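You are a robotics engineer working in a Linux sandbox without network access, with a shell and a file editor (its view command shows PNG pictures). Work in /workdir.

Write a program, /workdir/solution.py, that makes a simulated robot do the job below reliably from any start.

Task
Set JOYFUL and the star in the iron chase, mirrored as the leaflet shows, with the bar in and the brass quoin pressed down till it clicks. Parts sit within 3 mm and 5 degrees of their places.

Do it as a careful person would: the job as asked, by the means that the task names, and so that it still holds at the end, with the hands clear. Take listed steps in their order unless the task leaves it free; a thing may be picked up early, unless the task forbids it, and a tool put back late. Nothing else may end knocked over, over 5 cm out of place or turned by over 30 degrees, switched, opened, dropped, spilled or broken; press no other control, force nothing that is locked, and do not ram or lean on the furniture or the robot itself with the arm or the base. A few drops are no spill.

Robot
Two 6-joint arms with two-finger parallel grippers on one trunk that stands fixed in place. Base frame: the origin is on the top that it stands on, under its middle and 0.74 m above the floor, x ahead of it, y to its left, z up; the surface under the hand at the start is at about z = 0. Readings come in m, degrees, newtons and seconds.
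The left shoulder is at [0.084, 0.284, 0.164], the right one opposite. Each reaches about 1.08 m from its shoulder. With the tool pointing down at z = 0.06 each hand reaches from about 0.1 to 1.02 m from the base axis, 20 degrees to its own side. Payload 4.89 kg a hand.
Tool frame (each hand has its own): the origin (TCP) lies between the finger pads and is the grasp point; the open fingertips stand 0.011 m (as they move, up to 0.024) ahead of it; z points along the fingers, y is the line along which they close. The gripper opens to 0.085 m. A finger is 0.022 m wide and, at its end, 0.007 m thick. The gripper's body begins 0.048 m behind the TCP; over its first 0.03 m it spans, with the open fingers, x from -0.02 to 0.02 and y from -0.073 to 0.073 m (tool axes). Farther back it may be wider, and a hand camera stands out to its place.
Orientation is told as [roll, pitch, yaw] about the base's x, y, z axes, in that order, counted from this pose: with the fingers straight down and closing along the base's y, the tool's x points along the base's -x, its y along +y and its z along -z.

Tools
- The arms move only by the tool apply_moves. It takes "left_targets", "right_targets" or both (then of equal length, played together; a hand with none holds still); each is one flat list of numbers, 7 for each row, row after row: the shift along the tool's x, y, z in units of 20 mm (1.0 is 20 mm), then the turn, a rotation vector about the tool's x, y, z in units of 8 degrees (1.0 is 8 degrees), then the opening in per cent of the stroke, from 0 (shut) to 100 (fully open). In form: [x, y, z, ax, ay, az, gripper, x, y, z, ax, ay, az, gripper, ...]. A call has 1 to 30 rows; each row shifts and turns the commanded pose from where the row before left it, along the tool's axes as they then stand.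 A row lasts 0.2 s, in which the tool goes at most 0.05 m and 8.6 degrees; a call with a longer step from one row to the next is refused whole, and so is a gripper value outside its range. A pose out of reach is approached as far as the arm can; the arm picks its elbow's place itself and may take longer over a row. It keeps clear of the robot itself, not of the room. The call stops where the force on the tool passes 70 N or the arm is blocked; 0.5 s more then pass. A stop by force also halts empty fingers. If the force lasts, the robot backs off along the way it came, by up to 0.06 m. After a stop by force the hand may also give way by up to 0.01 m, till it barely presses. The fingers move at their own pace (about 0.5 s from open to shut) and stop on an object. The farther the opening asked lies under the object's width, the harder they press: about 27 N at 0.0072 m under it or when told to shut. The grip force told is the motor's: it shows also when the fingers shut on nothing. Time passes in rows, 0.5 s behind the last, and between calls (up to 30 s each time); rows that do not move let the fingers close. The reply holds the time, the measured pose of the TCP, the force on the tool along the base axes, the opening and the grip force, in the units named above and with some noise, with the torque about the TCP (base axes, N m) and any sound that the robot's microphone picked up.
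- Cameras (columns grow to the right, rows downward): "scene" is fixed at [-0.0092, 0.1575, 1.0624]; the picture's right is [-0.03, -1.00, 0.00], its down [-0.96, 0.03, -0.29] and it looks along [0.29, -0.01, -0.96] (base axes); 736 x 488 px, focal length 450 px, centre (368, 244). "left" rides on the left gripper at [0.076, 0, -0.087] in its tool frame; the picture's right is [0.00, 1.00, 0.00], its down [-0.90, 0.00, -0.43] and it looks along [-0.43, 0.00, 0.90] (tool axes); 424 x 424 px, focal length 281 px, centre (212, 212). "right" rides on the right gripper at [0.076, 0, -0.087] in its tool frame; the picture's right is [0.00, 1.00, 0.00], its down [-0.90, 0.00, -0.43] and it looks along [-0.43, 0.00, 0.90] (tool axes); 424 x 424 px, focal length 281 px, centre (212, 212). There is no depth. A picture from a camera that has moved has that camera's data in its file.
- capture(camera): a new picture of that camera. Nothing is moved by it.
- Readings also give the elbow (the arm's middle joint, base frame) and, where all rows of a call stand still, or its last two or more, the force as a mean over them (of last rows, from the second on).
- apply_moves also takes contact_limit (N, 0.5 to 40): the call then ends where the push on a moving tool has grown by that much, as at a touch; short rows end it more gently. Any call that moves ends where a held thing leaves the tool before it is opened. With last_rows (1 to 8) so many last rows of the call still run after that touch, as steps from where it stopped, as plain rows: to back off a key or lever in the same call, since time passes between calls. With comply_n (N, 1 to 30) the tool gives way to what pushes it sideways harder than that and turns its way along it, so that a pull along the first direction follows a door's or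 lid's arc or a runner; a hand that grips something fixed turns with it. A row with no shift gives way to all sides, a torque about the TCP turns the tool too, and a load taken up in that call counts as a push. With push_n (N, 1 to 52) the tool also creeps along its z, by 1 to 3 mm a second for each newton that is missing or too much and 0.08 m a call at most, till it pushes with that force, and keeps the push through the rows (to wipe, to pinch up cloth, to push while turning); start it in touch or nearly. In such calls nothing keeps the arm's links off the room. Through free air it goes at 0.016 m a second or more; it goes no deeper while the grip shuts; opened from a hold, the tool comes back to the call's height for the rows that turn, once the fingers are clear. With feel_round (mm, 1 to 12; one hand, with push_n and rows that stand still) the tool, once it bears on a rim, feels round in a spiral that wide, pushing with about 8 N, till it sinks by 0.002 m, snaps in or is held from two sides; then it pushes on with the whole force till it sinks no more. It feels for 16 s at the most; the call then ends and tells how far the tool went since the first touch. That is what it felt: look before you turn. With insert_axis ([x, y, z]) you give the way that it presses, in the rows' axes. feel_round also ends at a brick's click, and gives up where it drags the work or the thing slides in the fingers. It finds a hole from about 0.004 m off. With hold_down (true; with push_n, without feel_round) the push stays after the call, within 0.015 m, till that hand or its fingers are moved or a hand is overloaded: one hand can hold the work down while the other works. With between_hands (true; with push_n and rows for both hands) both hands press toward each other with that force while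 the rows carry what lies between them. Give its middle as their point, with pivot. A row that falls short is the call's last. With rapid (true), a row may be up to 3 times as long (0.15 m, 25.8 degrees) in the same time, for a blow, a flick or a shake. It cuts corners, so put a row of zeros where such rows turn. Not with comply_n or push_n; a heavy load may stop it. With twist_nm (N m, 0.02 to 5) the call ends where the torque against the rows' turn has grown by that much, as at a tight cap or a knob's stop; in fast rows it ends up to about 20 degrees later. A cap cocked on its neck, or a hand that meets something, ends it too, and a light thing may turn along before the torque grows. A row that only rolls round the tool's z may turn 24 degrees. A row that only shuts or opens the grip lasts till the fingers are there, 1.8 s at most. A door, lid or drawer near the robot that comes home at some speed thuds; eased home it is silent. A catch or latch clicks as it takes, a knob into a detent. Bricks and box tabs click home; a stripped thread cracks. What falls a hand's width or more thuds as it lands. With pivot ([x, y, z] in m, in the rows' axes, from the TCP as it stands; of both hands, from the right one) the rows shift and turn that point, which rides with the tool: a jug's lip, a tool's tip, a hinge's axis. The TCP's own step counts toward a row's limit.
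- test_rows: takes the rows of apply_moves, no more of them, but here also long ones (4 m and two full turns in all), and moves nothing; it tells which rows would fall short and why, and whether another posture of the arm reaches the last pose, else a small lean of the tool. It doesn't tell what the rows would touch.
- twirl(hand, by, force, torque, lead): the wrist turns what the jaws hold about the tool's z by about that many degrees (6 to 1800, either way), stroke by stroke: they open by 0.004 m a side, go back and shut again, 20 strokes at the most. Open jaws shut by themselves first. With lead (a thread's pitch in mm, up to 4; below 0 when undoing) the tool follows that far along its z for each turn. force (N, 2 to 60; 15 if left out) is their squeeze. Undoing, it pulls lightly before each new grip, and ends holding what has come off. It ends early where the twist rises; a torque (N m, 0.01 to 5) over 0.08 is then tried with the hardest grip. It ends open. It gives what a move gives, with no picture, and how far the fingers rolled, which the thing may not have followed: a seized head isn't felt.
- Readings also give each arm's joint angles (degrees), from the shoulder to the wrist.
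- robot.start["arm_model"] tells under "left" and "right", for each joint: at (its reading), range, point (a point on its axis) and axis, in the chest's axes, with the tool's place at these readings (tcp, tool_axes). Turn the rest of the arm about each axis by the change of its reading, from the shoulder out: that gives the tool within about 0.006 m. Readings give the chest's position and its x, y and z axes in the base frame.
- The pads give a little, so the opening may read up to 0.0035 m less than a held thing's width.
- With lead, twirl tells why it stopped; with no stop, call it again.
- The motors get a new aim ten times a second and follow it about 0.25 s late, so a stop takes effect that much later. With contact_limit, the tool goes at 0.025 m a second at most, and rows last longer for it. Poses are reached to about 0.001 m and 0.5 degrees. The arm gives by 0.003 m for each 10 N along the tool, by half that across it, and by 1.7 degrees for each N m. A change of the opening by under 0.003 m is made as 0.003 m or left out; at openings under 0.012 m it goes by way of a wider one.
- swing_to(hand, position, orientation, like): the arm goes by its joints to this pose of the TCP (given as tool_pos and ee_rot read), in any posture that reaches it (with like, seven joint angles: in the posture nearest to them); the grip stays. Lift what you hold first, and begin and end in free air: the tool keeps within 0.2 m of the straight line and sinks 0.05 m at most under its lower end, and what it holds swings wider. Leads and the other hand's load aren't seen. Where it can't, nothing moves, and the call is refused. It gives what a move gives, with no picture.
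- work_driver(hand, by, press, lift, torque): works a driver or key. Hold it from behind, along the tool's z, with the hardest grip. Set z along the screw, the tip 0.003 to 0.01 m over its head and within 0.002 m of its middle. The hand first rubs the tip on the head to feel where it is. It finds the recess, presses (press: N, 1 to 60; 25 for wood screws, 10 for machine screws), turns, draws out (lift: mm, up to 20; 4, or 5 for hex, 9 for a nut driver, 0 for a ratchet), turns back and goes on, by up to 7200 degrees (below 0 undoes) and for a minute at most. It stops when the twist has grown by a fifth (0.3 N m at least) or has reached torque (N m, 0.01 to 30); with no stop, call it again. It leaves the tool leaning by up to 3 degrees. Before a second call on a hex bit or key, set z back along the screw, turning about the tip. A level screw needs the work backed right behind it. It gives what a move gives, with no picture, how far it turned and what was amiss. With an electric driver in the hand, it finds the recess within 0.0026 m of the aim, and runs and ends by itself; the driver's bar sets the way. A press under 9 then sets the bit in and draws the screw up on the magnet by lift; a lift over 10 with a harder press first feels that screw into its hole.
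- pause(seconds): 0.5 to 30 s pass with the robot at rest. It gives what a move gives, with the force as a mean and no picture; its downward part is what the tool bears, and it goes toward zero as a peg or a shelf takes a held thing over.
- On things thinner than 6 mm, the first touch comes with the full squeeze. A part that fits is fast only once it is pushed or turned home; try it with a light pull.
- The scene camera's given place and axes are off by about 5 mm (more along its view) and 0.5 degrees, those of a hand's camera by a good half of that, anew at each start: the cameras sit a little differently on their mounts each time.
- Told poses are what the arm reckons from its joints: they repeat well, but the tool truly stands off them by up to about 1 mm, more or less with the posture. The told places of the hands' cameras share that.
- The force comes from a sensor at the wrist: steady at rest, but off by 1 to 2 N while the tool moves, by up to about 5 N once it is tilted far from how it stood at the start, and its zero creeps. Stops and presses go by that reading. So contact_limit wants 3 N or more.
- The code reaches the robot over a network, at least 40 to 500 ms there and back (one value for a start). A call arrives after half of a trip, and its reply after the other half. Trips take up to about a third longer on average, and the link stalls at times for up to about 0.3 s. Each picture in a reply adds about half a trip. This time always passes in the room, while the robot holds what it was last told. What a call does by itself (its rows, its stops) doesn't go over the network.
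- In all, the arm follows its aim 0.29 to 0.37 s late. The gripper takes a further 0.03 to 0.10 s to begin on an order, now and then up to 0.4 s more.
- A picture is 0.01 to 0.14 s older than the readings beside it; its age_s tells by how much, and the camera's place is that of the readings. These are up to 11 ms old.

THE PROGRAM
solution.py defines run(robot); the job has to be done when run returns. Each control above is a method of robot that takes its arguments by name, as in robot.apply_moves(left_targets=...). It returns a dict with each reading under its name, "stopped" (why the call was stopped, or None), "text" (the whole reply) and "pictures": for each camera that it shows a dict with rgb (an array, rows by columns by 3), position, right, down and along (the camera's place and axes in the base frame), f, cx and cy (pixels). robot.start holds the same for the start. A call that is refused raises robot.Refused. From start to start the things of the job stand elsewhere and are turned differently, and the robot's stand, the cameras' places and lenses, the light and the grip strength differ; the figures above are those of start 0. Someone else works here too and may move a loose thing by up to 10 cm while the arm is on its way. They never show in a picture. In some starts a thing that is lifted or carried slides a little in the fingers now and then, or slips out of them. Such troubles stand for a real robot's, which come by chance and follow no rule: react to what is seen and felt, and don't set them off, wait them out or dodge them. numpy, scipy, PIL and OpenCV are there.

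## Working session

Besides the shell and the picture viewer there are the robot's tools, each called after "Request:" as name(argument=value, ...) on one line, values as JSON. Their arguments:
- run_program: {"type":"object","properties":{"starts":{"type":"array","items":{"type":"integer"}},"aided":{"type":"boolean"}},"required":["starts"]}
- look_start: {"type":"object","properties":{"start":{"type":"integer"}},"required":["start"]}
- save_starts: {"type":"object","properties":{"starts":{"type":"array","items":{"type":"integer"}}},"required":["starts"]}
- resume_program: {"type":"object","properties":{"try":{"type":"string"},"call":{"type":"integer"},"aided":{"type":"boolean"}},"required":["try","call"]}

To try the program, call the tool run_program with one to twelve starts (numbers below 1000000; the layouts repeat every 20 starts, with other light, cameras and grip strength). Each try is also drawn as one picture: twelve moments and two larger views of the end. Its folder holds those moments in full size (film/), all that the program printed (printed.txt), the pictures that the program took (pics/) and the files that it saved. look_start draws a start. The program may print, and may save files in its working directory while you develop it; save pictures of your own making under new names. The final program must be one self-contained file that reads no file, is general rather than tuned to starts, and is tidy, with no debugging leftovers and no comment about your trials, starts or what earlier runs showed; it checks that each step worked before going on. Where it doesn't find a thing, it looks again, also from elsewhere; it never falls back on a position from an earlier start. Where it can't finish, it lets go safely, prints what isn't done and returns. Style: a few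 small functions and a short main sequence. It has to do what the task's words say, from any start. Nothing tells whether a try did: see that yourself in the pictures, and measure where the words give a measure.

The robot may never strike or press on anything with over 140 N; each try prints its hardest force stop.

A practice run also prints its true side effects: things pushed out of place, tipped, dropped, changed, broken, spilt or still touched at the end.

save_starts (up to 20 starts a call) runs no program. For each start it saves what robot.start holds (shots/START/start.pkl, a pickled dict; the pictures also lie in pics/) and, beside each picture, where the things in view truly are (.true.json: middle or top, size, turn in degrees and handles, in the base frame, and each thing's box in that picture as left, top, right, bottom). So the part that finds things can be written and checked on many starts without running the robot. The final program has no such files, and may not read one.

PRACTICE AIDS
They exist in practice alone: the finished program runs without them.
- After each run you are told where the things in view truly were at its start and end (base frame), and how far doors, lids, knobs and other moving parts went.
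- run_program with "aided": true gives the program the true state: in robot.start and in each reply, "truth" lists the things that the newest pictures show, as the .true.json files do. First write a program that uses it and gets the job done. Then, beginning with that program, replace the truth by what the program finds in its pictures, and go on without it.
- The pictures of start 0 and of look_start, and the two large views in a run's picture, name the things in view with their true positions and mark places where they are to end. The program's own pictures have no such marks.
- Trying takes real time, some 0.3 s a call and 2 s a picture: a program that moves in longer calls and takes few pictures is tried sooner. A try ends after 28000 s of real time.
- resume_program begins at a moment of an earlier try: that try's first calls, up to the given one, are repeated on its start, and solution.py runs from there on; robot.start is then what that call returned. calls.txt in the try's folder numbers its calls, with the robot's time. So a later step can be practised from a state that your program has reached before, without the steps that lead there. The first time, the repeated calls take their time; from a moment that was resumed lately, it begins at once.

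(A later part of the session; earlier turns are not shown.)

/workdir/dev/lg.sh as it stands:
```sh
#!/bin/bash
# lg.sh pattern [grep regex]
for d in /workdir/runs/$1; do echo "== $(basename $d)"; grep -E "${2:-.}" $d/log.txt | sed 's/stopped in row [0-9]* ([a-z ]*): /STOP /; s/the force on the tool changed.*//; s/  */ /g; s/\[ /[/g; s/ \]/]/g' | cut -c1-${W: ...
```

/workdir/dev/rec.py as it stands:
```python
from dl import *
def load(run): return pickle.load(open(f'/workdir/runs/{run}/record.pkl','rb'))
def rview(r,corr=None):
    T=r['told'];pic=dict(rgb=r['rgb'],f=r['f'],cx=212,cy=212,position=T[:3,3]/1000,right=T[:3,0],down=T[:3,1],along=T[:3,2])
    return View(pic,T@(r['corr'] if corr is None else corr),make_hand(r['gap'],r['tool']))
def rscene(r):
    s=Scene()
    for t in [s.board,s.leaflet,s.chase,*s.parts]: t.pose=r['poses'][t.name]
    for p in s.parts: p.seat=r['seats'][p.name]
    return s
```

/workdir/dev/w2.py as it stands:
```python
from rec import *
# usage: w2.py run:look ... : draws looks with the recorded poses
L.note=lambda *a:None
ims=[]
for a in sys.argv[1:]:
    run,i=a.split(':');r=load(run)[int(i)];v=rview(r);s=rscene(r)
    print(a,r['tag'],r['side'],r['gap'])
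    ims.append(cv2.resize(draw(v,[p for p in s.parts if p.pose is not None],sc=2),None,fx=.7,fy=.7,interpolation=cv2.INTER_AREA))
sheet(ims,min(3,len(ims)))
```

Request:
run_program(starts=[25,40,41,42,46,47,48,49])

```text
start 25: the program ran to its end; ended at 878 s after 532 calls; force stops 0; side effects: none; picture: runs/024_start25/film.png
truly, at the start (base frame, m): letter j block middle [0.397, 0.162, 0.02], turned -135.0 degrees; letter o block middle [0.221, -0.246, 0.02], turned 83.0 degrees; letter y block middle [0.256, 0.149, 0.02], turned 147.0 degrees; letter f block middle [0.302, -0.241, 0.02], turned 126.0 degrees; letter u block middle [0.365, 0.23, 0.02], turned -9.0 degrees; letter l block middle [0.346, -0.099, 0.02], turned -30.0 degrees; star block middle [0.345, 0.062, 0.02], turned 96.0 degrees; spacing bar middle [0.403, -0.025, 0.017], turned -90.0 degrees; brass quoin middle [0.351, -0.025, 0.019], turned -90.0 degrees; greeting in type leaflet middle [0.579, 0.043, 0.133], turned -90.0 degrees; envelope pack middle [0.62, 0.465, 0.01], turned -83.0 degrees; letterpress board middle [0.315, -0.025, 0.004], turned -90.0 degrees; iron chase middle [0.265, -0.025, 0.017], turned -90.0 degrees; jute twine middle [0.63, -0.455, 0.037], turned 90.0 degrees
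truly, at the end (base frame, m): letter j block middle [0.283, -0.107, 0.025], turned -90.0 degrees; letter o block middle [0.283, -0.082, 0.025], turned 90.0 degrees; letter y block middle [0.283, -0.054, 0.025], turned -90.0 degrees; letter f block middle [0.283, -0.03, 0.025], turned -90.0 degrees; letter u block middle [0.283, -0.005, 0.025], turned -90.0 degrees; letter l block middle [0.283, 0.02, 0.025], turned -90.0 degrees; star block middle [0.283, 0.047, 0.025], turned -90.0 degrees; spacing bar middle [0.341, 0.061, 0.017], turned -54.0 degrees; brass quoin middle [0.354, -0.025, 0.019], turned -89.0 degrees; greeting in type leaflet middle [0.579, 0.043, 0.133], turned -90.0 degrees
Setback: gremlin.
Setback: the fingers did not close on bar.
Setback: the fingers did not close on bar.
Setback: bar did not come up.
Setback: the fingers did not close on bar.
Setback: the fingers did not close on bar.
Setback: the fingers did not close on bar.
Setback: the fingers did not close on bar.
Setback: the fingers did not close on bar.
Setback: the fingers did not close on bar.
Setback: gremlin.
Not done: bar is not set, quoin is not set, the quoin is not pressed home

start 40: the program ran to its end; ended at 1147 s after 688 calls; force stops 0; side effects: none; picture: runs/024_start40/film.png
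truly, at the start (base frame, m): letter j block middle [0.296, 0.043, 0.02], turned 55.0 degrees; letter o block middle [0.399, -0.26, 0.016], turned -177.0 degrees; letter y block middle [0.138, 0.179, 0.018], turned -121.0 degrees; letter f block middle [0.249, -0.22, 0.02], turned -99.0 degrees; letter u block middle [0.265, 0.2, 0.02], turned -113.0 degrees; letter l block middle [0.364, 0.115, 0.02], turned -70.0 degrees; star block middle [0.28, 0.115, 0.02], turned -60.0 degrees; spacing bar middle [0.353, -0.025, 0.017], turned -90.0 degrees; brass quoin middle [0.319, -0.088, 0.019], turned 83.0 degrees; greeting in type leaflet middle [0.54, 0.027, 0.133], turned -94.0 degrees; envelope pack middle [0.57, 0.465, 0.01], turned -83.0 degrees; letterpress board middle [0.265, -0.025, 0.004], turned -90.0 degrees; iron chase middle [0.215, -0.025, 0.017], turned -90.0 degrees
truly, at the end (base frame, m): letter j block middle [0.233, -0.107, 0.025], turned -90.0 degrees; letter o block middle [0.233, -0.083, 0.025], turned -90.0 degrees; letter y block middle [0.233, -0.055, 0.025], turned -90.0 degrees; letter f block middle [0.233, -0.03, 0.025], turned -90.0 degrees; letter u block middle [0.233, -0.005, 0.025], turned -90.0 degrees; letter l block middle [0.233, 0.019, 0.025], turned -90.0 degrees; star block middle [0.233, 0.047, 0.025], turned -90.0 degrees; spacing bar middle [0.208, -0.025, 0.022], turned -90.0 degrees; brass quoin middle [0.189, -0.025, 0.024], turned 90.0 degrees; jute twine middle [0.58, -0.455, 0.037], turned 90.0 degrees
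Setback: gremlin.
Setback: gremlin.
Setback: the left arm was stopped: None.
Setback: gremlin.
Setback: gremlin.
Setback: gremlin.
Setback: quoin does not lie where it was seen.
Setback: quoin does not lie where it was seen.
Done: all is set and the quoin is home.

start 41: the program ran to its end; ended at 979 s after 569 calls; force stops 0; side effects: none; picture: runs/024_start41/film.png
truly, at the start (base frame, m): letter j block middle [0.366, 0.07, 0.02], turned 32.0 degrees; letter o block middle [0.227, -0.286, 0.02], turned -90.0 degrees; letter y block middle [0.139, 0.092, 0.018], turned -123.0 degrees; letter f block middle [0.322, -0.321, 0.02], turned 59.0 degrees; letter u block middle [0.135, 0.029, 0.017], turned 80.0 degrees; letter l block middle [0.362, -0.242, 0.02], turned 66.0 degrees; star block middle [0.308, 0.01, 0.02], turned 107.0 degrees; spacing bar middle [0.329, -0.125, 0.017], turned -61.0 degrees; brass quoin middle [0.358, 0.01, 0.019], turned 80.0 degrees; greeting in type leaflet middle [0.538, -0.1, 0.133], turned -95.0 degrees; envelope pack middle [0.57, 0.365, 0.01], turned -83.0 degrees; letterpress board middle [0.265, -0.125, 0.004], turned -90.0 degrees; jute twine middle [0.58, -0.555, 0.037], turned 90.0 degrees; iron chase middle [0.215, -0.125, 0.017], turned -90.0 degrees
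truly, at the end (base frame, m): letter j block middle [0.234, -0.207, 0.025], turned -90.0 degrees; letter o block middle [0.234, -0.182, 0.025], turned -90.0 degrees; letter y block middle [0.234, -0.154, 0.025], turned -90.0 degrees; letter f block middle [0.234, -0.13, 0.025], turned -90.0 degrees; letter u block middle [0.234, -0.105, 0.025], turned -90.0 degrees; letter l block middle [0.234, -0.08, 0.025], turned -90.0 degrees; star block middle [0.234, -0.052, 0.025], turned -90.0 degrees; spacing bar middle [0.209, -0.125, 0.022], turned -90.0 degrees; brass quoin middle [0.19, -0.125, 0.024], turned 90.0 degrees; greeting in type leaflet middle [0.538, -0.1, 0.133], turned -95.0 degrees; envelope pack middle [0.57, 0.365, 0.01], turned -83.0 degrees
Setback: Y does not lie where it was seen.
Setback: gremlin.
Setback: quoin does not lie where it was seen.
Setback: gremlin.
Setback: gremlin.
Done: all is set and the quoin is home.

start 42: the program ran to its end; ended at 1162 s after 687 calls; force stops 0; side effects: none; picture: runs/024_start42/film.png
truly, at the start (base frame, m): letter j block middle [0.431, -0.001, 0.02], turned 72.0 degrees; letter y block middle [0.222, 0.14, 0.02], turned -101.0 degrees; letter f block middle [0.325, -0.24, 0.02], turned -10.0 degrees; letter u block middle [0.403, 0.246, 0.017], turned 31.0 degrees; letter l block middle [0.382, -0.236, 0.02], turned 68.0 degrees; star block middle [0.42, -0.151, 0.02], turned -56.0 degrees; spacing bar middle [0.363, -0.014, 0.017], turned -104.0 degrees; brass quoin middle [0.313, -0.189, 0.019], turned 174.0 degrees; envelope pack middle [0.62, 0.465, 0.01], turned -83.0 degrees; greeting in type leaflet middle [0.606, 0.02, 0.133], turned -88.0 degrees; jute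 twine middle [0.63, -0.455, 0.037], turned 90.0 degrees; letterpress board middle [0.315, -0.025, 0.004], turned -90.0 degrees; iron chase middle [0.265, -0.025, 0.017], turned -90.0 degrees
truly, at the end (base frame, m): letter j block middle [0.284, -0.107, 0.025], turned -90.0 degrees; letter o block middle [0.284, -0.082, 0.025], turned -90.0 degrees; letter y block middle [0.284, -0.054, 0.025], turned -90.0 degrees; letter f block middle [0.284, -0.03, 0.025], turned -90.0 degrees; letter u block middle [0.284, -0.005, 0.025], turned -90.0 degrees; letter l block middle [0.284, 0.02, 0.025], turned -90.0 degrees; star block middle [0.284, 0.047, 0.025], turned -90.0 degrees; spacing bar middle [0.259, -0.025, 0.022], turned -90.0 degrees; brass quoin middle [0.24, -0.025, 0.024], turned 90.0 degrees
Setback: gremlin.
Setback: gremlin.
Setback: U cannot be made out in the fingers.
Setback: gremlin.
Setback: gremlin.
Setback: gremlin.
Done: all is set and the quoin is home.

start 46: the program ran to its end; ended at 1176 s after 591 calls; force stops 0; side effects: none; picture: runs/024_start46/film.png
truly, at the start (base frame, m): letter j block middle [0.254, 0.077, 0.02], turned 162.0 degrees; letter o block middle [0.116, -0.261, 0.02], turned -14.0 degrees; letter y block middle [0.232, 0.163, 0.02], turned -35.0 degrees; letter f block middle [0.344, -0.29, 0.017], turned 86.0 degrees; letter u block middle [0.14, 0.171, 0.02], turned -132.0 degrees; letter l block middle [0.254, -0.233, 0.02], turned -155.0 degrees; star block middle [0.25, 0.01, 0.02], turned -93.0 degrees; spacing bar middle [0.303, -0.075, 0.017], turned -90.0 degrees; brass quoin middle [0.251, -0.075, 0.019], turned -90.0 degrees; greeting in type leaflet middle [0.483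, 0.053, 0.133], turned -94.0 degrees; envelope pack middle [0.52, 0.415, 0.01], turned -83.0 degrees
truly, at the end (base frame, m): letter j block middle [0.183, -0.157, 0.025], turned -90.0 degrees; letter o block middle [0.183, -0.133, 0.025], turned 90.0 degrees; letter y block middle [0.183, -0.104, 0.025], turned -90.0 degrees; letter f block middle [0.183, -0.08, 0.025], turned -90.0 degrees; letter u block middle [0.183, -0.055, 0.025], turned -90.0 degrees; letter l block middle [0.183, -0.03, 0.025], turned -90.0 degrees; star block middle [0.183, -0.002, 0.025], turned -90.0 degrees; spacing bar middle [0.23, -0.098, 0.015], turned -87.0 degrees; brass quoin middle [0.252, -0.075, 0.019], turned -90.0 degrees; greeting in type leaflet middle [0.483, 0.053, 0.133], turned -94.0 degrees
Setback: gremlin.
Setback: bar does not lie where it was seen.
Setback: gremlin.
Setback: the fingers did not close on bar.
Setback: the fingers did not close on bar.
Setback: the fingers did not close on bar.
Setback: the fingers did not close on bar.
Setback: the fingers did not close on bar.
Setback: the fingers did not close on bar.
Setback: bar does not lie where it was seen.
Setback: the fingers did not close on bar.
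Setback: the fingers did not close on bar.
Not done: bar is not set, quoin is not set, the quoin is not pressed home

start 47: the program ran to its end; ended at 930 s after 551 calls; force stops 0; side effects: none; picture: runs/024_start47/film.png
truly, at the start (base frame, m): letter j block middle [0.353, -0.021, 0.02], turned -129.0 degrees; letter o block middle [0.316, -0.346, 0.017], turned -137.0 degrees; letter y block middle [0.208, 0.071, 0.02], turned -74.0 degrees; letter f block middle [0.322, -0.236, 0.02], turned 85.0 degrees; letter u block middle [0.197, 0.179, 0.02], turned 46.0 degrees; letter l block middle [0.42, -0.236, 0.02], turned -167.0 degrees; star block middle [0.384, 0.077, 0.02], turned -134.0 degrees; spacing bar middle [0.403, -0.075, 0.017], turned -90.0 degrees; brass quoin middle [0.343, -0.11, 0.019], turned -107.0 degrees; greeting in type leaflet middle [0.577, -0.072, 0.133], turned -87.0 degrees; envelope pack middle [0.62, 0.415, 0.01], turned -83.0 degrees; letterpress board middle [0.315, -0.075, 0.004], turned -90.0 degrees; iron chase middle [0.265, -0.075, 0.017], turned -90.0 degrees; jute twine middle [0.63, -0.505, 0.037], turned 90.0 degrees
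truly, at the end (base frame, m): letter j block middle [0.283, -0.157, 0.025], turned -90.0 degrees; letter o block middle [0.283, -0.132, 0.025], turned -90.0 degrees; letter y block middle [0.283, -0.104, 0.025], turned -90.0 degrees; letter f block middle [0.283, -0.08, 0.025], turned -90.0 degrees; letter u block middle [0.283, -0.055, 0.025], turned -90.0 degrees; letter l block middle [0.283, -0.03, 0.025], turned -90.0 degrees; star block middle [0.283, -0.003, 0.025], turned -90.0 degrees; spacing bar middle [0.258, -0.075, 0.022], turned -90.0 degrees; brass quoin middle [0.24, -0.075, 0.024], turned 90.0 degrees; greeting in type leaflet middle [0.577, -0.072, 0.133], turned -87.0 degrees
Setback: gremlin.
Setback: gremlin.
Setback: quoin does not lie where it was seen.
Setback: quoin does not lie where it was seen.
Setback: quoin does not lie where it was seen.
Setback: gremlin.
Done: all is set and the quoin is home.

start 48: the program ran to its end; ended at 1266 s after 795 calls; force stops 0; side effects: none; picture: runs/024_start48/film.png
truly, at the start (base frame, m): letter j block middle [0.302, 0.183, 0.02], turned -110.0 degrees; letter o block middle [0.394, -0.284, 0.02], turned -40.0 degrees; letter y block middle [0.276, 0.134, 0.02], turned -120.0 degrees; letter f block middle [0.298, -0.162, 0.02], turned 157.0 degrees; letter u block middle [0.188, 0.212, 0.018], turned -84.0 degrees; letter l block middle [0.361, -0.083, 0.02], turned -114.0 degrees; star block middle [0.392, 0.127, 0.02], turned 135.0 degrees; spacing bar middle [0.403, -0.025, 0.017], turned -90.0 degrees; brass quoin middle [0.327, 0.126, 0.019], turned -82.0 degrees; greeting in type leaflet middle [0.596, -0.087, 0.133], turned -95.0 degrees; envelope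 pack middle [0.62, 0.465, 0.01], turned -83.0 degrees; letterpress board middle [0.315, -0.025, 0.004], turned -90.0 degrees; iron chase middle [0.265, -0.025, 0.017], turned -90.0 degrees
truly, at the end (base frame, m): letter j block middle [0.283, -0.107, 0.025], turned -90.0 degrees; letter o block middle [0.283, -0.082, 0.025], turned -90.0 degrees; letter y block middle [0.283, -0.054, 0.025], turned -90.0 degrees; letter f block middle [0.283, -0.03, 0.025], turned -90.0 degrees; letter u block middle [0.283, -0.005, 0.025], turned -90.0 degrees; letter l block middle [0.283, 0.02, 0.025], turned -90.0 degrees; star block middle [0.283, 0.047, 0.025], turned -90.0 degrees; spacing bar middle [0.258, -0.025, 0.022], turned -90.0 degrees; brass quoin middle [0.24, -0.025, 0.024], turned 90.0 degrees; greeting in type leaflet middle [0.596, -0.087, 0.133], turned -95.0 degrees
Setback: gremlin.
Setback: gremlin.
Setback: gremlin.
Setback: gremlin.
Setback: gremlin.
Setback: quoin does not lie where it was seen.
Setback: quoin does not lie where it was seen.
Setback: quoin does not lie where it was seen.
Setback: quoin does not lie where it was seen.
Setback: quoin does not lie where it was seen.
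Setback: quoin does not lie where it was seen.
Setback: quoin does not lie where it was seen.
Done: all is set and the quoin is home.

start 49: the program ran to its end; ended at 2213 s after 1181 calls; force stops 0; side effects: none; picture: runs/024_start49/film.png
truly, at the start (base frame, m): letter j block middle [0.427, 0.063, 0.02], turned 37.0 degrees; letter o block middle [0.27, -0.294, 0.02], turned 76.0 degrees; letter y block middle [0.245, 0.058, 0.02], turned 96.0 degrees; letter f block middle [0.34, -0.309, 0.02], turned -24.0 degrees; letter u block middle [0.204, 0.131, 0.02], turned -165.0 degrees; letter l block middle [0.445, -0.255, 0.017], turned -37.0 degrees; star block middle [0.301, 0.091, 0.02], turned 105.0 degrees; spacing bar middle [0.403, -0.125, 0.017], turned -90.0 degrees; brass quoin middle [0.354, -0.151, 0.019], turned 136.0 degrees; greeting in type leaflet middle [0.591, -0.103, 0.133], turned -87.0 degrees; envelope pack middle [0.62, 0.365, 0.01], turned -83.0 degrees; letterpress board middle [0.315, -0.125, 0.004], turned -90.0 degrees; iron chase middle [0.265, -0.125, 0.017], turned -90.0 degrees; jute twine middle [0.63, -0.555, 0.037], turned 90.0 degrees
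truly, at the end (base frame, m): letter j block middle [0.283, -0.207, 0.025], turned -90.0 degrees; letter o block middle [0.283, -0.182, 0.025], turned 90.0 degrees; letter y block middle [0.283, -0.154, 0.025], turned -90.0 degrees; letter f block middle [0.283, -0.13, 0.025], turned -90.0 degrees; letter u block middle [0.283, -0.105, 0.025], turned -90.0 degrees; letter l block middle [0.286, 0.087, 0.02], turned -41.0 degrees; star block middle [0.283, -0.052, 0.025], turned -90.0 degrees; spacing bar middle [0.319, -0.128, 0.026], turned -94.0 degrees; brass quoin middle [0.355, -0.151, 0.019], turned 135.0 degrees; greeting in type leaflet middle [0.591, -0.103, 0.133], turned -87.0 degrees
Setback: gremlin.
Setback: gremlin.
Setback: no hand can get to the chase.
Setback: there is no way to grip bar.
Setback: L cannot be made out in the fingers.
Setback: gremlin.
Setback: gremlin.
Setback: the right arm was stopped: stopped in row 9 (right hand): the held thing left the tool; the commanded pose is now the measured one.
Setback: there is no way to grip bar.
Setback: the right arm was stopped: stopped in row 9 (right hand): the held thing left the tool; the commanded pose is now the measured one.
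Setback: the right arm was stopped: stopped in row 6 (right hand): the held thing left the tool; the commanded pose is now the measured one.
Setback: there is no way to grip bar.
Setback: the right arm was stopped: stopped in row 20 (right hand): the held thing left the tool; the commanded pose is now the measured one.
Not done: L is not set, bar is not set, quoin is not set, the quoin is not pressed home
```

```bash
cd /workdir; cat /tmp/bash_jobs.1000/537344a5e709/stdout | cut -c1-200 | tail -40; W=150 dev/lg.sh '024_start25' "GREM|TROUBLE|found bar|pick bar|gap|SHORT|LOOK.*pick" | sed -n '/found bar 0.9.*/,$p' | tail -62
```

```text
023_start41 86 bar:0.76/137/13/z39 quoin:0.84/170/0/z19 covered ['U', 'L'] t 4
107 ../tmp/t10.txt
020_start31 9 J:0.87/73/0/z19 O:0.92/105/0/z19 Y:0.88/170/0/z19 F:LOST U:0.84/68/0/z19 L:0.86/-93/0/z19 star:0.87/25/0/z19 bar:0.54/178/2/z10 quoin:0.64/0/0/z19 covered [] t 10
022_start28 43 bar:LOST quoin:0.93/9/0/z19 covered [] t 22
023_start25 37 F:0.78/-22/0/z47 U:0.84/80/0/z19 L:0.76/60/0/z19 star:0.88/-174/0/z19 bar:0.91/-0/0/z18 quoin:0.85/0/0/z19 covered ['O', 'Y'] t 3
023_start25 41 Y:LOST F:0.81/-22/0/z47 U:0.82/81/0/z19 L:0.86/60/0/z19 star:0.87/-174/0/z19 bar:0.78/-0/0/z18 quoin:0.88/-0/0/z19 covered ['O'] t 18
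023_start25 44 Y:LOST F:0.82/-21/0/z47 U:0.79/81/0/z19 L:0.92/60/0/z19 star:0.76/-174/0/z19 bar:0.92/-180/0/z18 quoin:0.80/0/0/z19 covered ['O'] t 19
023_start25 47 Y:LOST F:0.80/-21/0/z47 U:0.82/81/0/z19 L:0.89/61/0/z19 star:0.84/-174/0/z19 bar:0.84/0/0/z18 quoin:0.92/0/0/z19 covered ['O'] t 17
023_start25 51 Y:0.61/89/90/z42 F:0.81/-21/0/z47 U:0.86/81/0/z19 L:0.89/61/0/z19 star:0.91/-174/0/z19 bar:0.82/0/0/z18 quoin:0.91/-0/0/z19 covered ['O'] t 18
023_start25 55 Y:0.38/159/90/z48 F:0.82/-21/0/z47 U:0.77/80/0/z19 L:0.91/60/0/z19 star:0.80/-174/0/z19 bar:0.92/180/0/z18 quoin:0.68/-0/0/z19 covered ['O'] t 21
023_start25 58 Y:LOST F:0.83/-21/0/z47 U:0.82/81/0/z19 L:0.89/61/0/z19 star:0.89/-174/0/z19 bar:0.83/0/0/z18 quoin:0.93/1/0/z19 covered ['O'] t 16
023_start25 61 Y:0.54/90/90/z42 F:0.83/-21/0/z47 U:0.88/81/0/z19 L:0.88/61/0/z19 star:0.89/-174/0/z19 bar:0.85/-180/0/z18 quoin:0.91/0/0/z19 covered ['O'] t 19
023_start41 86 bar:0.76/137/13/z39 quoin:0.84/170/0/z19 covered ['U', 'L'] t 4
023_start41 89 U:LOST bar:0.85/137/12/z39 quoin:0.85/170/0/z19 covered ['L'] t 13
023_start41 92 U:LOST bar:0.82/137/13/z40 quoin:0.92/170/0/z19 covered ['L'] t 18
023_start41 95 U:LOST bar:0.76/137/12/z39 quoin:0.83/170/0/z19 covered ['F', 'L'] t 19
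023_start41 98 U:LOST bar:0.82/137/13/z39 quoin:0.62/170/0/z19 covered ['F', 'L'] t 19
023_start41 101 U:LOST bar:0.80/137/13/z39 quoin:0.93/170/0/z19 covered ['F', 'L'] t 20
023_start42 67 quoin:0.86/2/0/z47 covered ['F', 'U'] t 2
023_start42 70 F:LOST U:LOST quoin:0.74/2/0/z47 covered ['L'] t 16
023_start42 73 F:LOST U:LOST quoin:0.87/2/0/z47 covered ['L'] t 13
023_start42 76 F:LOST U:LOST quoin:0.86/2/0/z47 covered ['L'] t 16
023_start42 79 F:LOST U:LOST quoin:0.76/2/0/z47 covered ['L'] t 16
023_start42 82 F:LOST U:LOST quoin:0.85/2/0/z47 covered ['L'] t 15
023_start42 85 F:LOST U:LOST quoin:0.88/2/0/z47 covered ['L'] t 16
023_start42 88 F:LOST U:LOST quoin:0.76/2/0/z47 covered ['L'] t 16
 509 found bar 0.82 [334. -24. 17.] 1/0 False
 538 LOOK 44 pick
 539 found bar 0.96 [334. -24. 17.] 1/0 False
 539 pick bar rolls 0 right hold [-28. 0. 30.13] lean 45 open 28 moved [0.13 0.6 -0.] [-0. 0. -0.01]
 542 gap 0.0 14.0
 545 TROUBLE the fingers did not close on bar 
 561 found bar 0.76 [332. -24. 17.] 1/0 False
 589 LOOK 48 pick
 589 found bar 0.77 [334. -25. 17.] 1/0 False
 589 pick bar rolls 0 right hold [-28. 0. 30.13] lean 45 open 28 moved [1.5 -0.94 -0.] [-0. 0. -0.15]
 593 gap 0.0 14.0
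 596 TROUBLE the fingers did not close on bar 
 627 found bar 0.68 [333. -24. 17.] 1/0 False
 673 LOOK 52 pick
 673 found bar 0.91 [334. -25. 17.] 1/0 False
 673 pick bar rolls 0 right hold [-36. 0. 24.4] lean 10 open 24 moved [1.02 -0.81 -0.] [-0. -0. -0.02]
 679 gap 13.899999999999999 16.912975740175664
 682 SHORT [0.59 0.86 0.85] [0.2 0. -1.] STOP the held thing left the tool; the commanded pose is now the measured one
 682 TROUBLE bar did not come up 
 704 found bar 0.83 [332. -22. 17.] -0/0 False
 747 LOOK 56 pick
 747 found bar 0.73 [331. -22. 17.] -0/0 False
 747 pick bar rolls 0 right hold [28. 0. 30.13] lean 45 open 28 moved [-0.47 -0.36 -0.01] [-0. -0. -0.29]
 753 gap 0.0 14.0
 756 TROUBLE the fingers did not close on bar 
 778 found bar 0.89 [330. -22. 17.] 0/0 False
 809 LOOK 60 pick
 809 found bar 0.63 [332. -22. 17.] 0/0 False
 809 pick bar rolls 0 right hold [-28. 0. 30.13] lean 45 open 28 moved [1.34 0.03 -0.] [0. -0. 0.32]
 815 gap 0.0 14.0
 818 TROUBLE the fingers did not close on bar 
 839 found bar 0.71 [331. -22. 17.] -0/0 False
 876 LOOK 64 pick
 876 found bar 0.61 [330. -23. 17.] 0/0 False
 876 pick bar rolls 0 right hold [-32.98 0. 27.79] lean 30 open 21 moved [-0.74 -0.91 -0.] [0. 0. 0.51]
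 881 gap 0.0 14.0
 883 TROUBLE the fingers did not close on bar 
 905 found bar 0.85 [332. -22. 17.] -0/0 False
 953 LOOK 68 pick
 953 found bar 0.63 [331. -21. 17.] 1/0 False
 953 pick bar rolls 0 right hold [-28. 0. 30.13] lean 45 open 28 moved [-0.76 1.44 -0.] [-0. 0. 0.79]
 959 gap 0.0 14.0
 962 TROUBLE the fingers did not close on bar 
 983 found bar 0.84 [330. -22. 17.] 0/0 False
1012 LOOK 72 pick
1013 found bar 0.68 [330. -23. 17.] 0/0 False
1013 pick bar rolls 0 right hold [-28. 0. 30.13] lean 45 open 28 moved [-0.38 -0.41 -0.] [-0. 0. -0.03]
1017 gap 0.0 14.0
1021 TROUBLE the fingers did not close on bar 
1044 found bar 0.75 [331. -22. 17.] -0/0 False
1080 LOOK 76 pick
1080 found bar 0.66 [332. -23. 17.] 0/0 False
1080 pick bar rolls 0 right hold [-28. 0. 30.13] lean 45 open 28 moved [0.42 -1.24 -0.] [-0. -0. 0.16]
1085 gap 0.0 14.0
1088 TROUBLE the fingers did not close on bar 
1110 found bar 0.85 [332. -22. 17.] -0/0 False
1139 LOOK 80 pick
1139 found bar 1.03 [332. -22. 17.] -0/0 False
1139 pick bar rolls 0 right hold [-36. 0. 24.4] lean 10 open 24 moved [-0.24 0.66 -0.] [-0. -0. 0.02]
1144 gap 14.5 16.912975740175664
1153 GREMLIN dropped bar [329.68 80.05 46.21] chase [265.56 -25.32 13.52]
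1153 TROUBLE gremlin 
```

```bash
cd /workdir; W=150 dev/lg.sh '024_start46' "GREM|TROUBLE|found bar|pick bar|gap|SHORT|LOOK.*pick" | sed -n '/pick bar/,$p' | head -34;  W=150 dev/lg.sh '024_start48' "GREM|TROUBLE|found quoin|pick quoin|SHORT|LOOK.*pick" | sed -n '/pick quoin/,$p' | tail -30
```

```text
 630 pick bar rolls 0 left hold [2.5 0. 24.4] lean 30 open 28 moved [-0.08 0.43 0.] [-0.01 0. -0.01]
 635 gap 14.0 14.0
 657 SHORT [1.87 -0.15 -0.99] [0.5 2.1 1.3] STOP 
 662 GREMLIN rolled bar 1
 679 LOOK 46 pick
 679 TROUBLE bar does not lie where it was seen 
 761 found bar 0.73 [295. 145. 98.] 1/90 False
 795 LOOK 50 pick
 795 found bar 1.12 [296. 144. 99.] 1/90 False
 795 pick bar rolls 1 left hold [0. 0. 24.4] lean 60 open 28 moved [0.31 -0.32 0.02] [-0.03 0.05 0.03]
 802 gap 14.0 14.0
 854 LOOK 52 pick
 854 found bar 1.11 [295. -157. 18.] 0/0 False
 854 pick bar rolls 0 right hold [2.5 0. 28.72] lean 15 open 28 moved [0.24 -1.3 0.01] [0.01 0. 0.09]
 859 gap 14.0 14.0
 869 GREMLIN dropped bar [168.01 -82.31 55.9] chase [165.41 -75.14 13.52]
 869 TROUBLE gremlin 
 923 found bar 0.58 [229. -98. 17.] 3/0 False
 963 LOOK 56 pick
 963 found bar 0.67 [228. -96. 17.] 3/0 False
 963 pick bar rolls 0 right hold [-32.98 0. 24.4] lean 30 open 24 moved [-0.43 1.4 -0.] [0. -0. -0.01]
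 969 gap 0.0 14.0
 973 TROUBLE the fingers did not close on bar 
 997 found bar 0.80 [230. -98. 16.] 72/90 False
1027 LOOK 60 pick
1027 found bar 0.82 [229. -98. 16.] 56/90 False
1027 pick bar rolls 2 right hold [-32.58 0. 25.21] lean 30 open 25 moved [-0.29 0.26 0.] [-0.07 -0. -0.]
1033 gap 0.0 18.0
1036 TROUBLE the fingers did not close on bar 
1064 found bar 0.83 [229. -98. 16.] -74/90 False
1092 LOOK 64 pick
1092 found bar 0.74 [230. -97. 16.] -79/90 False
1092 pick bar rolls 2 right hold [32.58 0. 24.13] lean 30 open 25 moved [0.86 0.53 0.] [-0.09 0. 0.]
1098 gap 0.0 18.0
1024 LOOK 70 pick
1024 TROUBLE quoin does not lie where it was seen 
1081 found quoin 0.63 [316. 156. 34.] -1/90 False
1133 LOOK 76 pick
1133 TROUBLE quoin does not lie where it was seen 
1159 found quoin 0.57 [242. -86. 24.] 0/0 False
1202 LOOK 82 pick
1203 TROUBLE quoin does not lie where it was seen 
1225 found quoin 0.66 [242. 43. 24.] -180/0 False
1266 LOOK 88 pick
1266 TROUBLE quoin does not lie where it was seen 
1304 found quoin 0.62 [315. 157. 33.] 0/90 False
1363 LOOK 94 pick
1363 TROUBLE quoin does not lie where it was seen 
1386 found quoin 0.58 [242. 36. 24.] -0/0 False
1423 LOOK 100 pick
1424 TROUBLE quoin does not lie where it was seen 
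1460 found quoin 0.67 [315. 157. 34.] 1/90 False
1504 LOOK 106 pick
1504 TROUBLE quoin does not lie where it was seen 
1541 found quoin 0.48 [316. 155. 34.] -1/90 False
1591 LOOK 112 pick
1591 found quoin 0.79 [315. 154. 34.] 0/90 False
1591 pick quoin rolls 1 right hold [0. 0. 23.85] lean 45 open 36 moved [-0.41 -0.49 0.05] [0. -1.49 0.]
1620 SHORT [0.76 0.24 0.12] [1.8 0.5 1.7] STOP 
1630 LOOK 114 pick
1630 found quoin 0.89 [316. -204. 19.] 90/0 False
1630 pick quoin rolls 0 right hold [0. 0. 21.] lean 0 open 64 moved [0.01 -0.02 0.02] [-0. -0.01 -0.09]
1661 SHORT [0.78 -0.49 -3.49] [0.3 -0.3 1.8] STOP 
1685 SHORT [0.3 -0.27 6.2] [-0.8 -0.3 -0.7] ['head pan, tilt: [6.4, 63.4]']
```

```bash
cd /workdir; W=160 dev/lg.sh '024_start49' "GREM|TROUBLE|found (bar|L|star)|pick (bar|L|star)|SHORT|LOOK.*pick|squeeze|SEAT (L|star)" | sed -n '/pick L/,$p' | head -75
```

```text
 468 pick L rolls 0 right hold [0. 0. 29.03] lean 11 open 50 moved [-0.06 0.7 1.46] [-0.41 -0.73 0.31]
 522 SEAT L fit 0.90 score 0.90 84 [-0.14 0.67 0.] free 0.93 [-0.14 1.27 0.67] 0.3
 530 LOOK 36 pick
 530 found star 1.06 [301. 92. 19.] -165/0 False
 530 pick star rolls 0 right hold [-0. 0. 26.65] lean 0 open 50 moved [-0.48 -0.56 0.03] [-0. 0. 0.13]
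 548 SHORT [-1.37 -0.48 -1.85] [-0.4 0.6 0.] STOP the held thing left the tool; the commanded pose is now the measured one
 551 GREMLIN dropped star [282.75 -51.88 55.77] chase [264.86 -124.21 13.52]
 551 TROUBLE gremlin 
 571 SEAT L fit 0.75 score 0.75 182 [0. 0.59 -0.] free 0.77 [-0.31 0.23 -0.56] 2.4
 574 found bar 0.82 [403. -125. 18.] 0/0 False
 577 found star 0.69 [281. -44. 31.] -0/33 False
 595 LOOK 40 pick
 595 found star 1.05 [281. -46. 32.] -1/32 False
 595 pick star rolls 0 right hold [2.5 0. 26.65] lean 32 open 50 moved [0.05 -2.01 0.84] [-0.49 -2.51 1.]
 634 SHORT [-0.26 -0.23 -2.02] [-0.5 -0.1 1.7] STOP 
 639 SEAT star fit 0.94 score 0.94 65 [-0.94 0.96 0.] free 0.97 [-0.98 0.43 0.96] 0.4
 652 squeeze star 45.5 [3.1 2.8 1.1] 12.6
 658 SEAT star fit 0.94 score 0.94 65 [0.31 1.18 0.] free 0.98 [0.35 0.61 0.93] 0.3
 667 LOOK 46 pick
 667 found bar 1.08 [403. -124. 18.] -0/0 False
 667 pick bar rolls 0 right hold [-0. 0. 28.4] lean 0 open 28 moved [-0.28 0.7 0.] [-0. 0. -0.18]
 679 GREMLIN dropped bar [267.19 -125.21 54.64] chase [264.39 -124.72 13.53]
 679 TROUBLE gremlin 
 696 SEAT L fit 0.75 score 0.75 134 [-3.09 1.21 -0.] free 0.78 [-3.16 1.53 -0.7] 1.3
 696 SEAT star fit 0.84 score 0.84 167 [0.18 0.92 -0.] free 0.85 [0.01 1.01 -0.72] 0.8
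 700 found bar 0.71 [320. -128. 27.] -178/54 False
 701 TROUBLE no hand can get to the chase 
 719 SEAT L fit 0.69 score 0.69 159 [-3.43 1.19 -0.] free 0.70 [-3.8 1.31 -0.36] 1.7
 719 SEAT star fit 0.82 score 0.82 218 [0.1 0.95 -0.] free 0.83 [-0.2 1.27 -0.58] 0.8
 728 found bar 0.72 [319. -127. 26.] 180/42 False
 730 SEAT L fit 0.68 score 0.68 164 [-3.41 1.21 -0.] free 0.69 [-3.79 1.3 -0.35] 1.7
 743 TROUBLE there is no way to grip bar 
 778 SEAT L fit 0.77 score 0.77 174 [-3.53 1.23 -0.] free 0.80 [-3.7 1.71 -0.38] 1.8
 778 SEAT star fit 0.85 score 0.85 217 [0.11 0.93 -0.] free 0.85 [0.12 1.17 -0.35] 1.2
 789 found bar 0.68 [319. -127. 24.] -178/54 False
 789 SEAT L fit 0.77 score 0.77 174 [-3.53 1.23 -0.] free 0.80 [-3.7 1.71 -0.38] 1.8
 789 found L 0.78 [280. -79. 24.] -1/0 False
 822 LOOK 56 pick
 822 found bar 0.72 [326. -126. 36.] -162/126 False
 897 LOOK 57 pick
 898 found L 0.90 [279. -79. 24.] -0/0 False
 898 pick L rolls 0 right hold [5.07 0. 27.03] lean 25 open 57 moved [-0.19 -0.13 0.01] [0. -0. 0.25]
 922 TROUBLE L cannot be made out in the fingers 
 933 GREMLIN dropped L [315.27 54.98 50.27] chase [264.91 -124.35 13.52]
 933 TROUBLE gremlin 
 953 GREMLIN dropped L [317.94 53.7 77.59] chase [264.91 -124.35 13.52]
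 953 TROUBLE gremlin 
 975 SEAT star fit 0.82 score 0.82 234 [0.19 1.28 -0.] free 0.86 [0.05 1.57 -1.07] 0.8
 975 found L 0.83 [313. 56. 19.] -20/0 False
 991 found bar 0.69 [323. -131. 17.] 175/0 False
1019 LOOK 62 pick
1019 found L 1.06 [312. 56. 19.] -20/0 False
1019 pick L rolls 0 right hold [-2.5 0. 23.96] lean 0 open 34 moved [-0.93 -0.27 0.01] [0. -0.01 -0.07]
1041 SHORT [-0.83 -0.44 -0.91] [-0.3 0.3 1.3] STOP 
1076 LOOK 64 pick
1077 found L 1.06 [357. 35. 19.] -0/0 False
1077 pick L rolls 0 right hold [0. 0. 23.96] lean 0 open 34 moved [0.74 -0.4 0.01] [0. -0.01 0.17]
1100 SHORT [0.75 0.49 -1.91] [0.3 0.4 1.] STOP 
1123 LOOK 66 pick
1123 found L 0.97 [257. 57. 19.] -0/0 False
1123 pick L rolls 0 right hold [-2.5 0. 22.9] lean 0 open 50 moved [0.43 0.64 0.02] [-0. -0. 0.09]
1149 SHORT [-1.42 -0.08 -1.21] [0.1 0.6 1.4] STOP 
1176 LOOK 68 pick
1177 found L 1.06 [356. 36. 19.] -0/0 False
1177 pick L rolls 0 right hold [0. 0. 23.96] lean 0 open 34 moved [-0.21 0.75 0.01] [0. -0.01 0.18]
1204 SHORT [1.07 -0.13 -1.61] [-0.2 -0.2 1.3] STOP 
1228 LOOK 70 pick
1228 found L 1.04 [396. -4. 19.] 90/0 False
1228 pick L rolls 0 right hold [-2.5 0. 22.9] lean 0 open 50 moved [0.04 0.42 0.02] [-0. 0. 0.28]
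1254 SHORT [0.42 0.08 -1.12] [0.7 0.2 1.6] STOP 
1276 LOOK 72 pick
1276 found L 1.02 [256. 56. 19.] -0/0 False
1276 pick L rolls 0 right hold [0. 0. 22.9] lean 0 open 50 moved [0.07 -0.35 0.02] [0. -0. 0.11]
1301 SHORT [0.12 0.07 -1.22] [0.5 0.3 0.6] STOP 
1327 LOOK 74 pick
```

```bash
cd /workdir; for s in 40 41 47; do W=150 dev/lg.sh "024_start$s" "GREM.*quoin|TROUBLE.*quoin|found quoin|pick quoin|LOOK.*pick" | sed -n '/GREMLIN rolled quoin/,$p' | head -16; echo; done; W=150 dev/lg.sh '024_start48' "GREM|TROUBLE|found quoin|pick quoin|SHORT|LOOK.*pick" | grep -B6 "LOOK 70"
```

```text
 976 GREMLIN rolled quoin 1
1014 found quoin 0.66 [323. -7. 34.] 1/90 False
1069 LOOK 73 pick
1069 found quoin 1.00 [324. -5. 33.] -0/90 False
1069 pick quoin rolls 1 left hold [0. 0. 23.85] lean 45 open 36 moved [0.4 2.16 -0.02] [-0.01 0.99 0.01]
1112 LOOK 75 pick
1112 found quoin 0.98 [305. 135. 19.] 0/0 False
1112 pick quoin rolls 0 left hold [2.5 0. 24.5] lean 0 open 64 moved [0.35 0.76 -0.] [-0. 0. 0.15]
1132 GREMLIN dropped quoin [188.27 -23.6 56.3] chase [214.45 -25.4 13.49]
1169 found quoin 0.45 [114. 7. 11.] -140/90 False
1221 LOOK 81 pick
1221 TROUBLE quoin does not lie where it was seen 
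1245 found quoin 0.65 [190. -86. 24.] -0/0 False
1289 LOOK 87 pick
1289 TROUBLE quoin does not lie where it was seen 
1327 found quoin 0.58 [115. 7. 11.] -122/90 False

 809 GREMLIN rolled quoin 1
 836 found quoin 0.63 [191. -186. 24.] -0/0 False
 879 LOOK 58 pick
 879 TROUBLE quoin does not lie where it was seen 
 925 found quoin 0.57 [346. -43. 34.] 1/90 False
 985 LOOK 64 pick
 985 found quoin 0.57 [346. -45. 34.] -0/90 False
 997 LOOK 65 pick
 997 found quoin 0.80 [346. -43. 33.] 0/90 False
 997 pick quoin rolls 1 right hold [0. 0. 23.85] lean 45 open 36 moved [0.12 2.06 -0.03] [-0. -0.22 -0.]
1016 GREMLIN dropped quoin [327.01 -83.13 49.58] chase [214.74 -125.04 13.52]
1041 found quoin 0.82 [330. -81. 19.] 3/0 False
1079 LOOK 71 pick
1079 found quoin 0.83 [329. -81. 19.] 3/0 False
1079 pick quoin rolls 0 right hold [2.5 0. 24.5] lean 0 open 64 moved [-0.55 0.47 0.02] [0. 0.01 -0.01]
1097 GREMLIN dropped quoin [205.78 -120.88 53.83] chase [214.94 -125.17 13.53]

 602 GREMLIN rolled quoin 1
 629 found quoin 0.51 [244. -33. 36.] 0/0 False
 673 LOOK 53 pick
 673 TROUBLE quoin does not lie where it was seen 
 727 found quoin 0.72 [374. 65. 34.] 1/90 False
 787 LOOK 59 pick
 787 TROUBLE quoin does not lie where it was seen 
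 812 found quoin 0.53 [241. -12. 24.] -179/0 False
 855 LOOK 65 pick
 855 TROUBLE quoin does not lie where it was seen 
 919 found quoin 0.79 [375. 65. 34.] 1/90 False
 973 LOOK 71 pick
 974 found quoin 0.58 [375. 65. 34.] 0/90 False
 974 pick quoin rolls 1 left hold [0. 0. 28.98] lean 60 open 36 moved [0.36 -0.49 0.] [0. -0.99 0.]
 993 GREMLIN dropped quoin [373.45 3.96 49.08] chase [264.98 -74.8 13.5]
1019 found quoin 0.60 [373. 5. 19.] 0/0 False

 954 SHORT [0.95 -1.16 -1.72] [-1.8 1.2 4.1] STOP 
 957 SHORT [0.52 0.54 7.63] [-2.1 1. 3.6] ['head pan, tilt: [6.4, 63.4]']
 957 GREMLIN rolled quoin 1
 957 TROUBLE gremlin 
 960 SHORT [-31.45 1.2 20.89] [-1.1 1.4 2.9] ['head pan, tilt: [6.4, 63.4]']
 985 found quoin 0.64 [242. -86. 24.] -0/0 False
1024 LOOK 70 pick
```

```bash
cd /workdir/dev; export OMP_NUM_THREADS=1; python w2.py 024_start48:70 024_start48:76 024_start48:94 024_start40:81 024_start47:53 024_start47:59; grep -c "head pan" ../runs/02*/log.txt | grep -v ":0"
```

```text
024_start48:70 pick right 57.5
024_start48:76 pick right 36.3
024_start48:94 pick right 36.3
024_start40:81 pick left 64.8
024_start47:53 pick left 64.4
024_start47:59 pick left 36.3
../runs/020_start16/log.txt:2
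../runs/024_start48/log.txt:3
```

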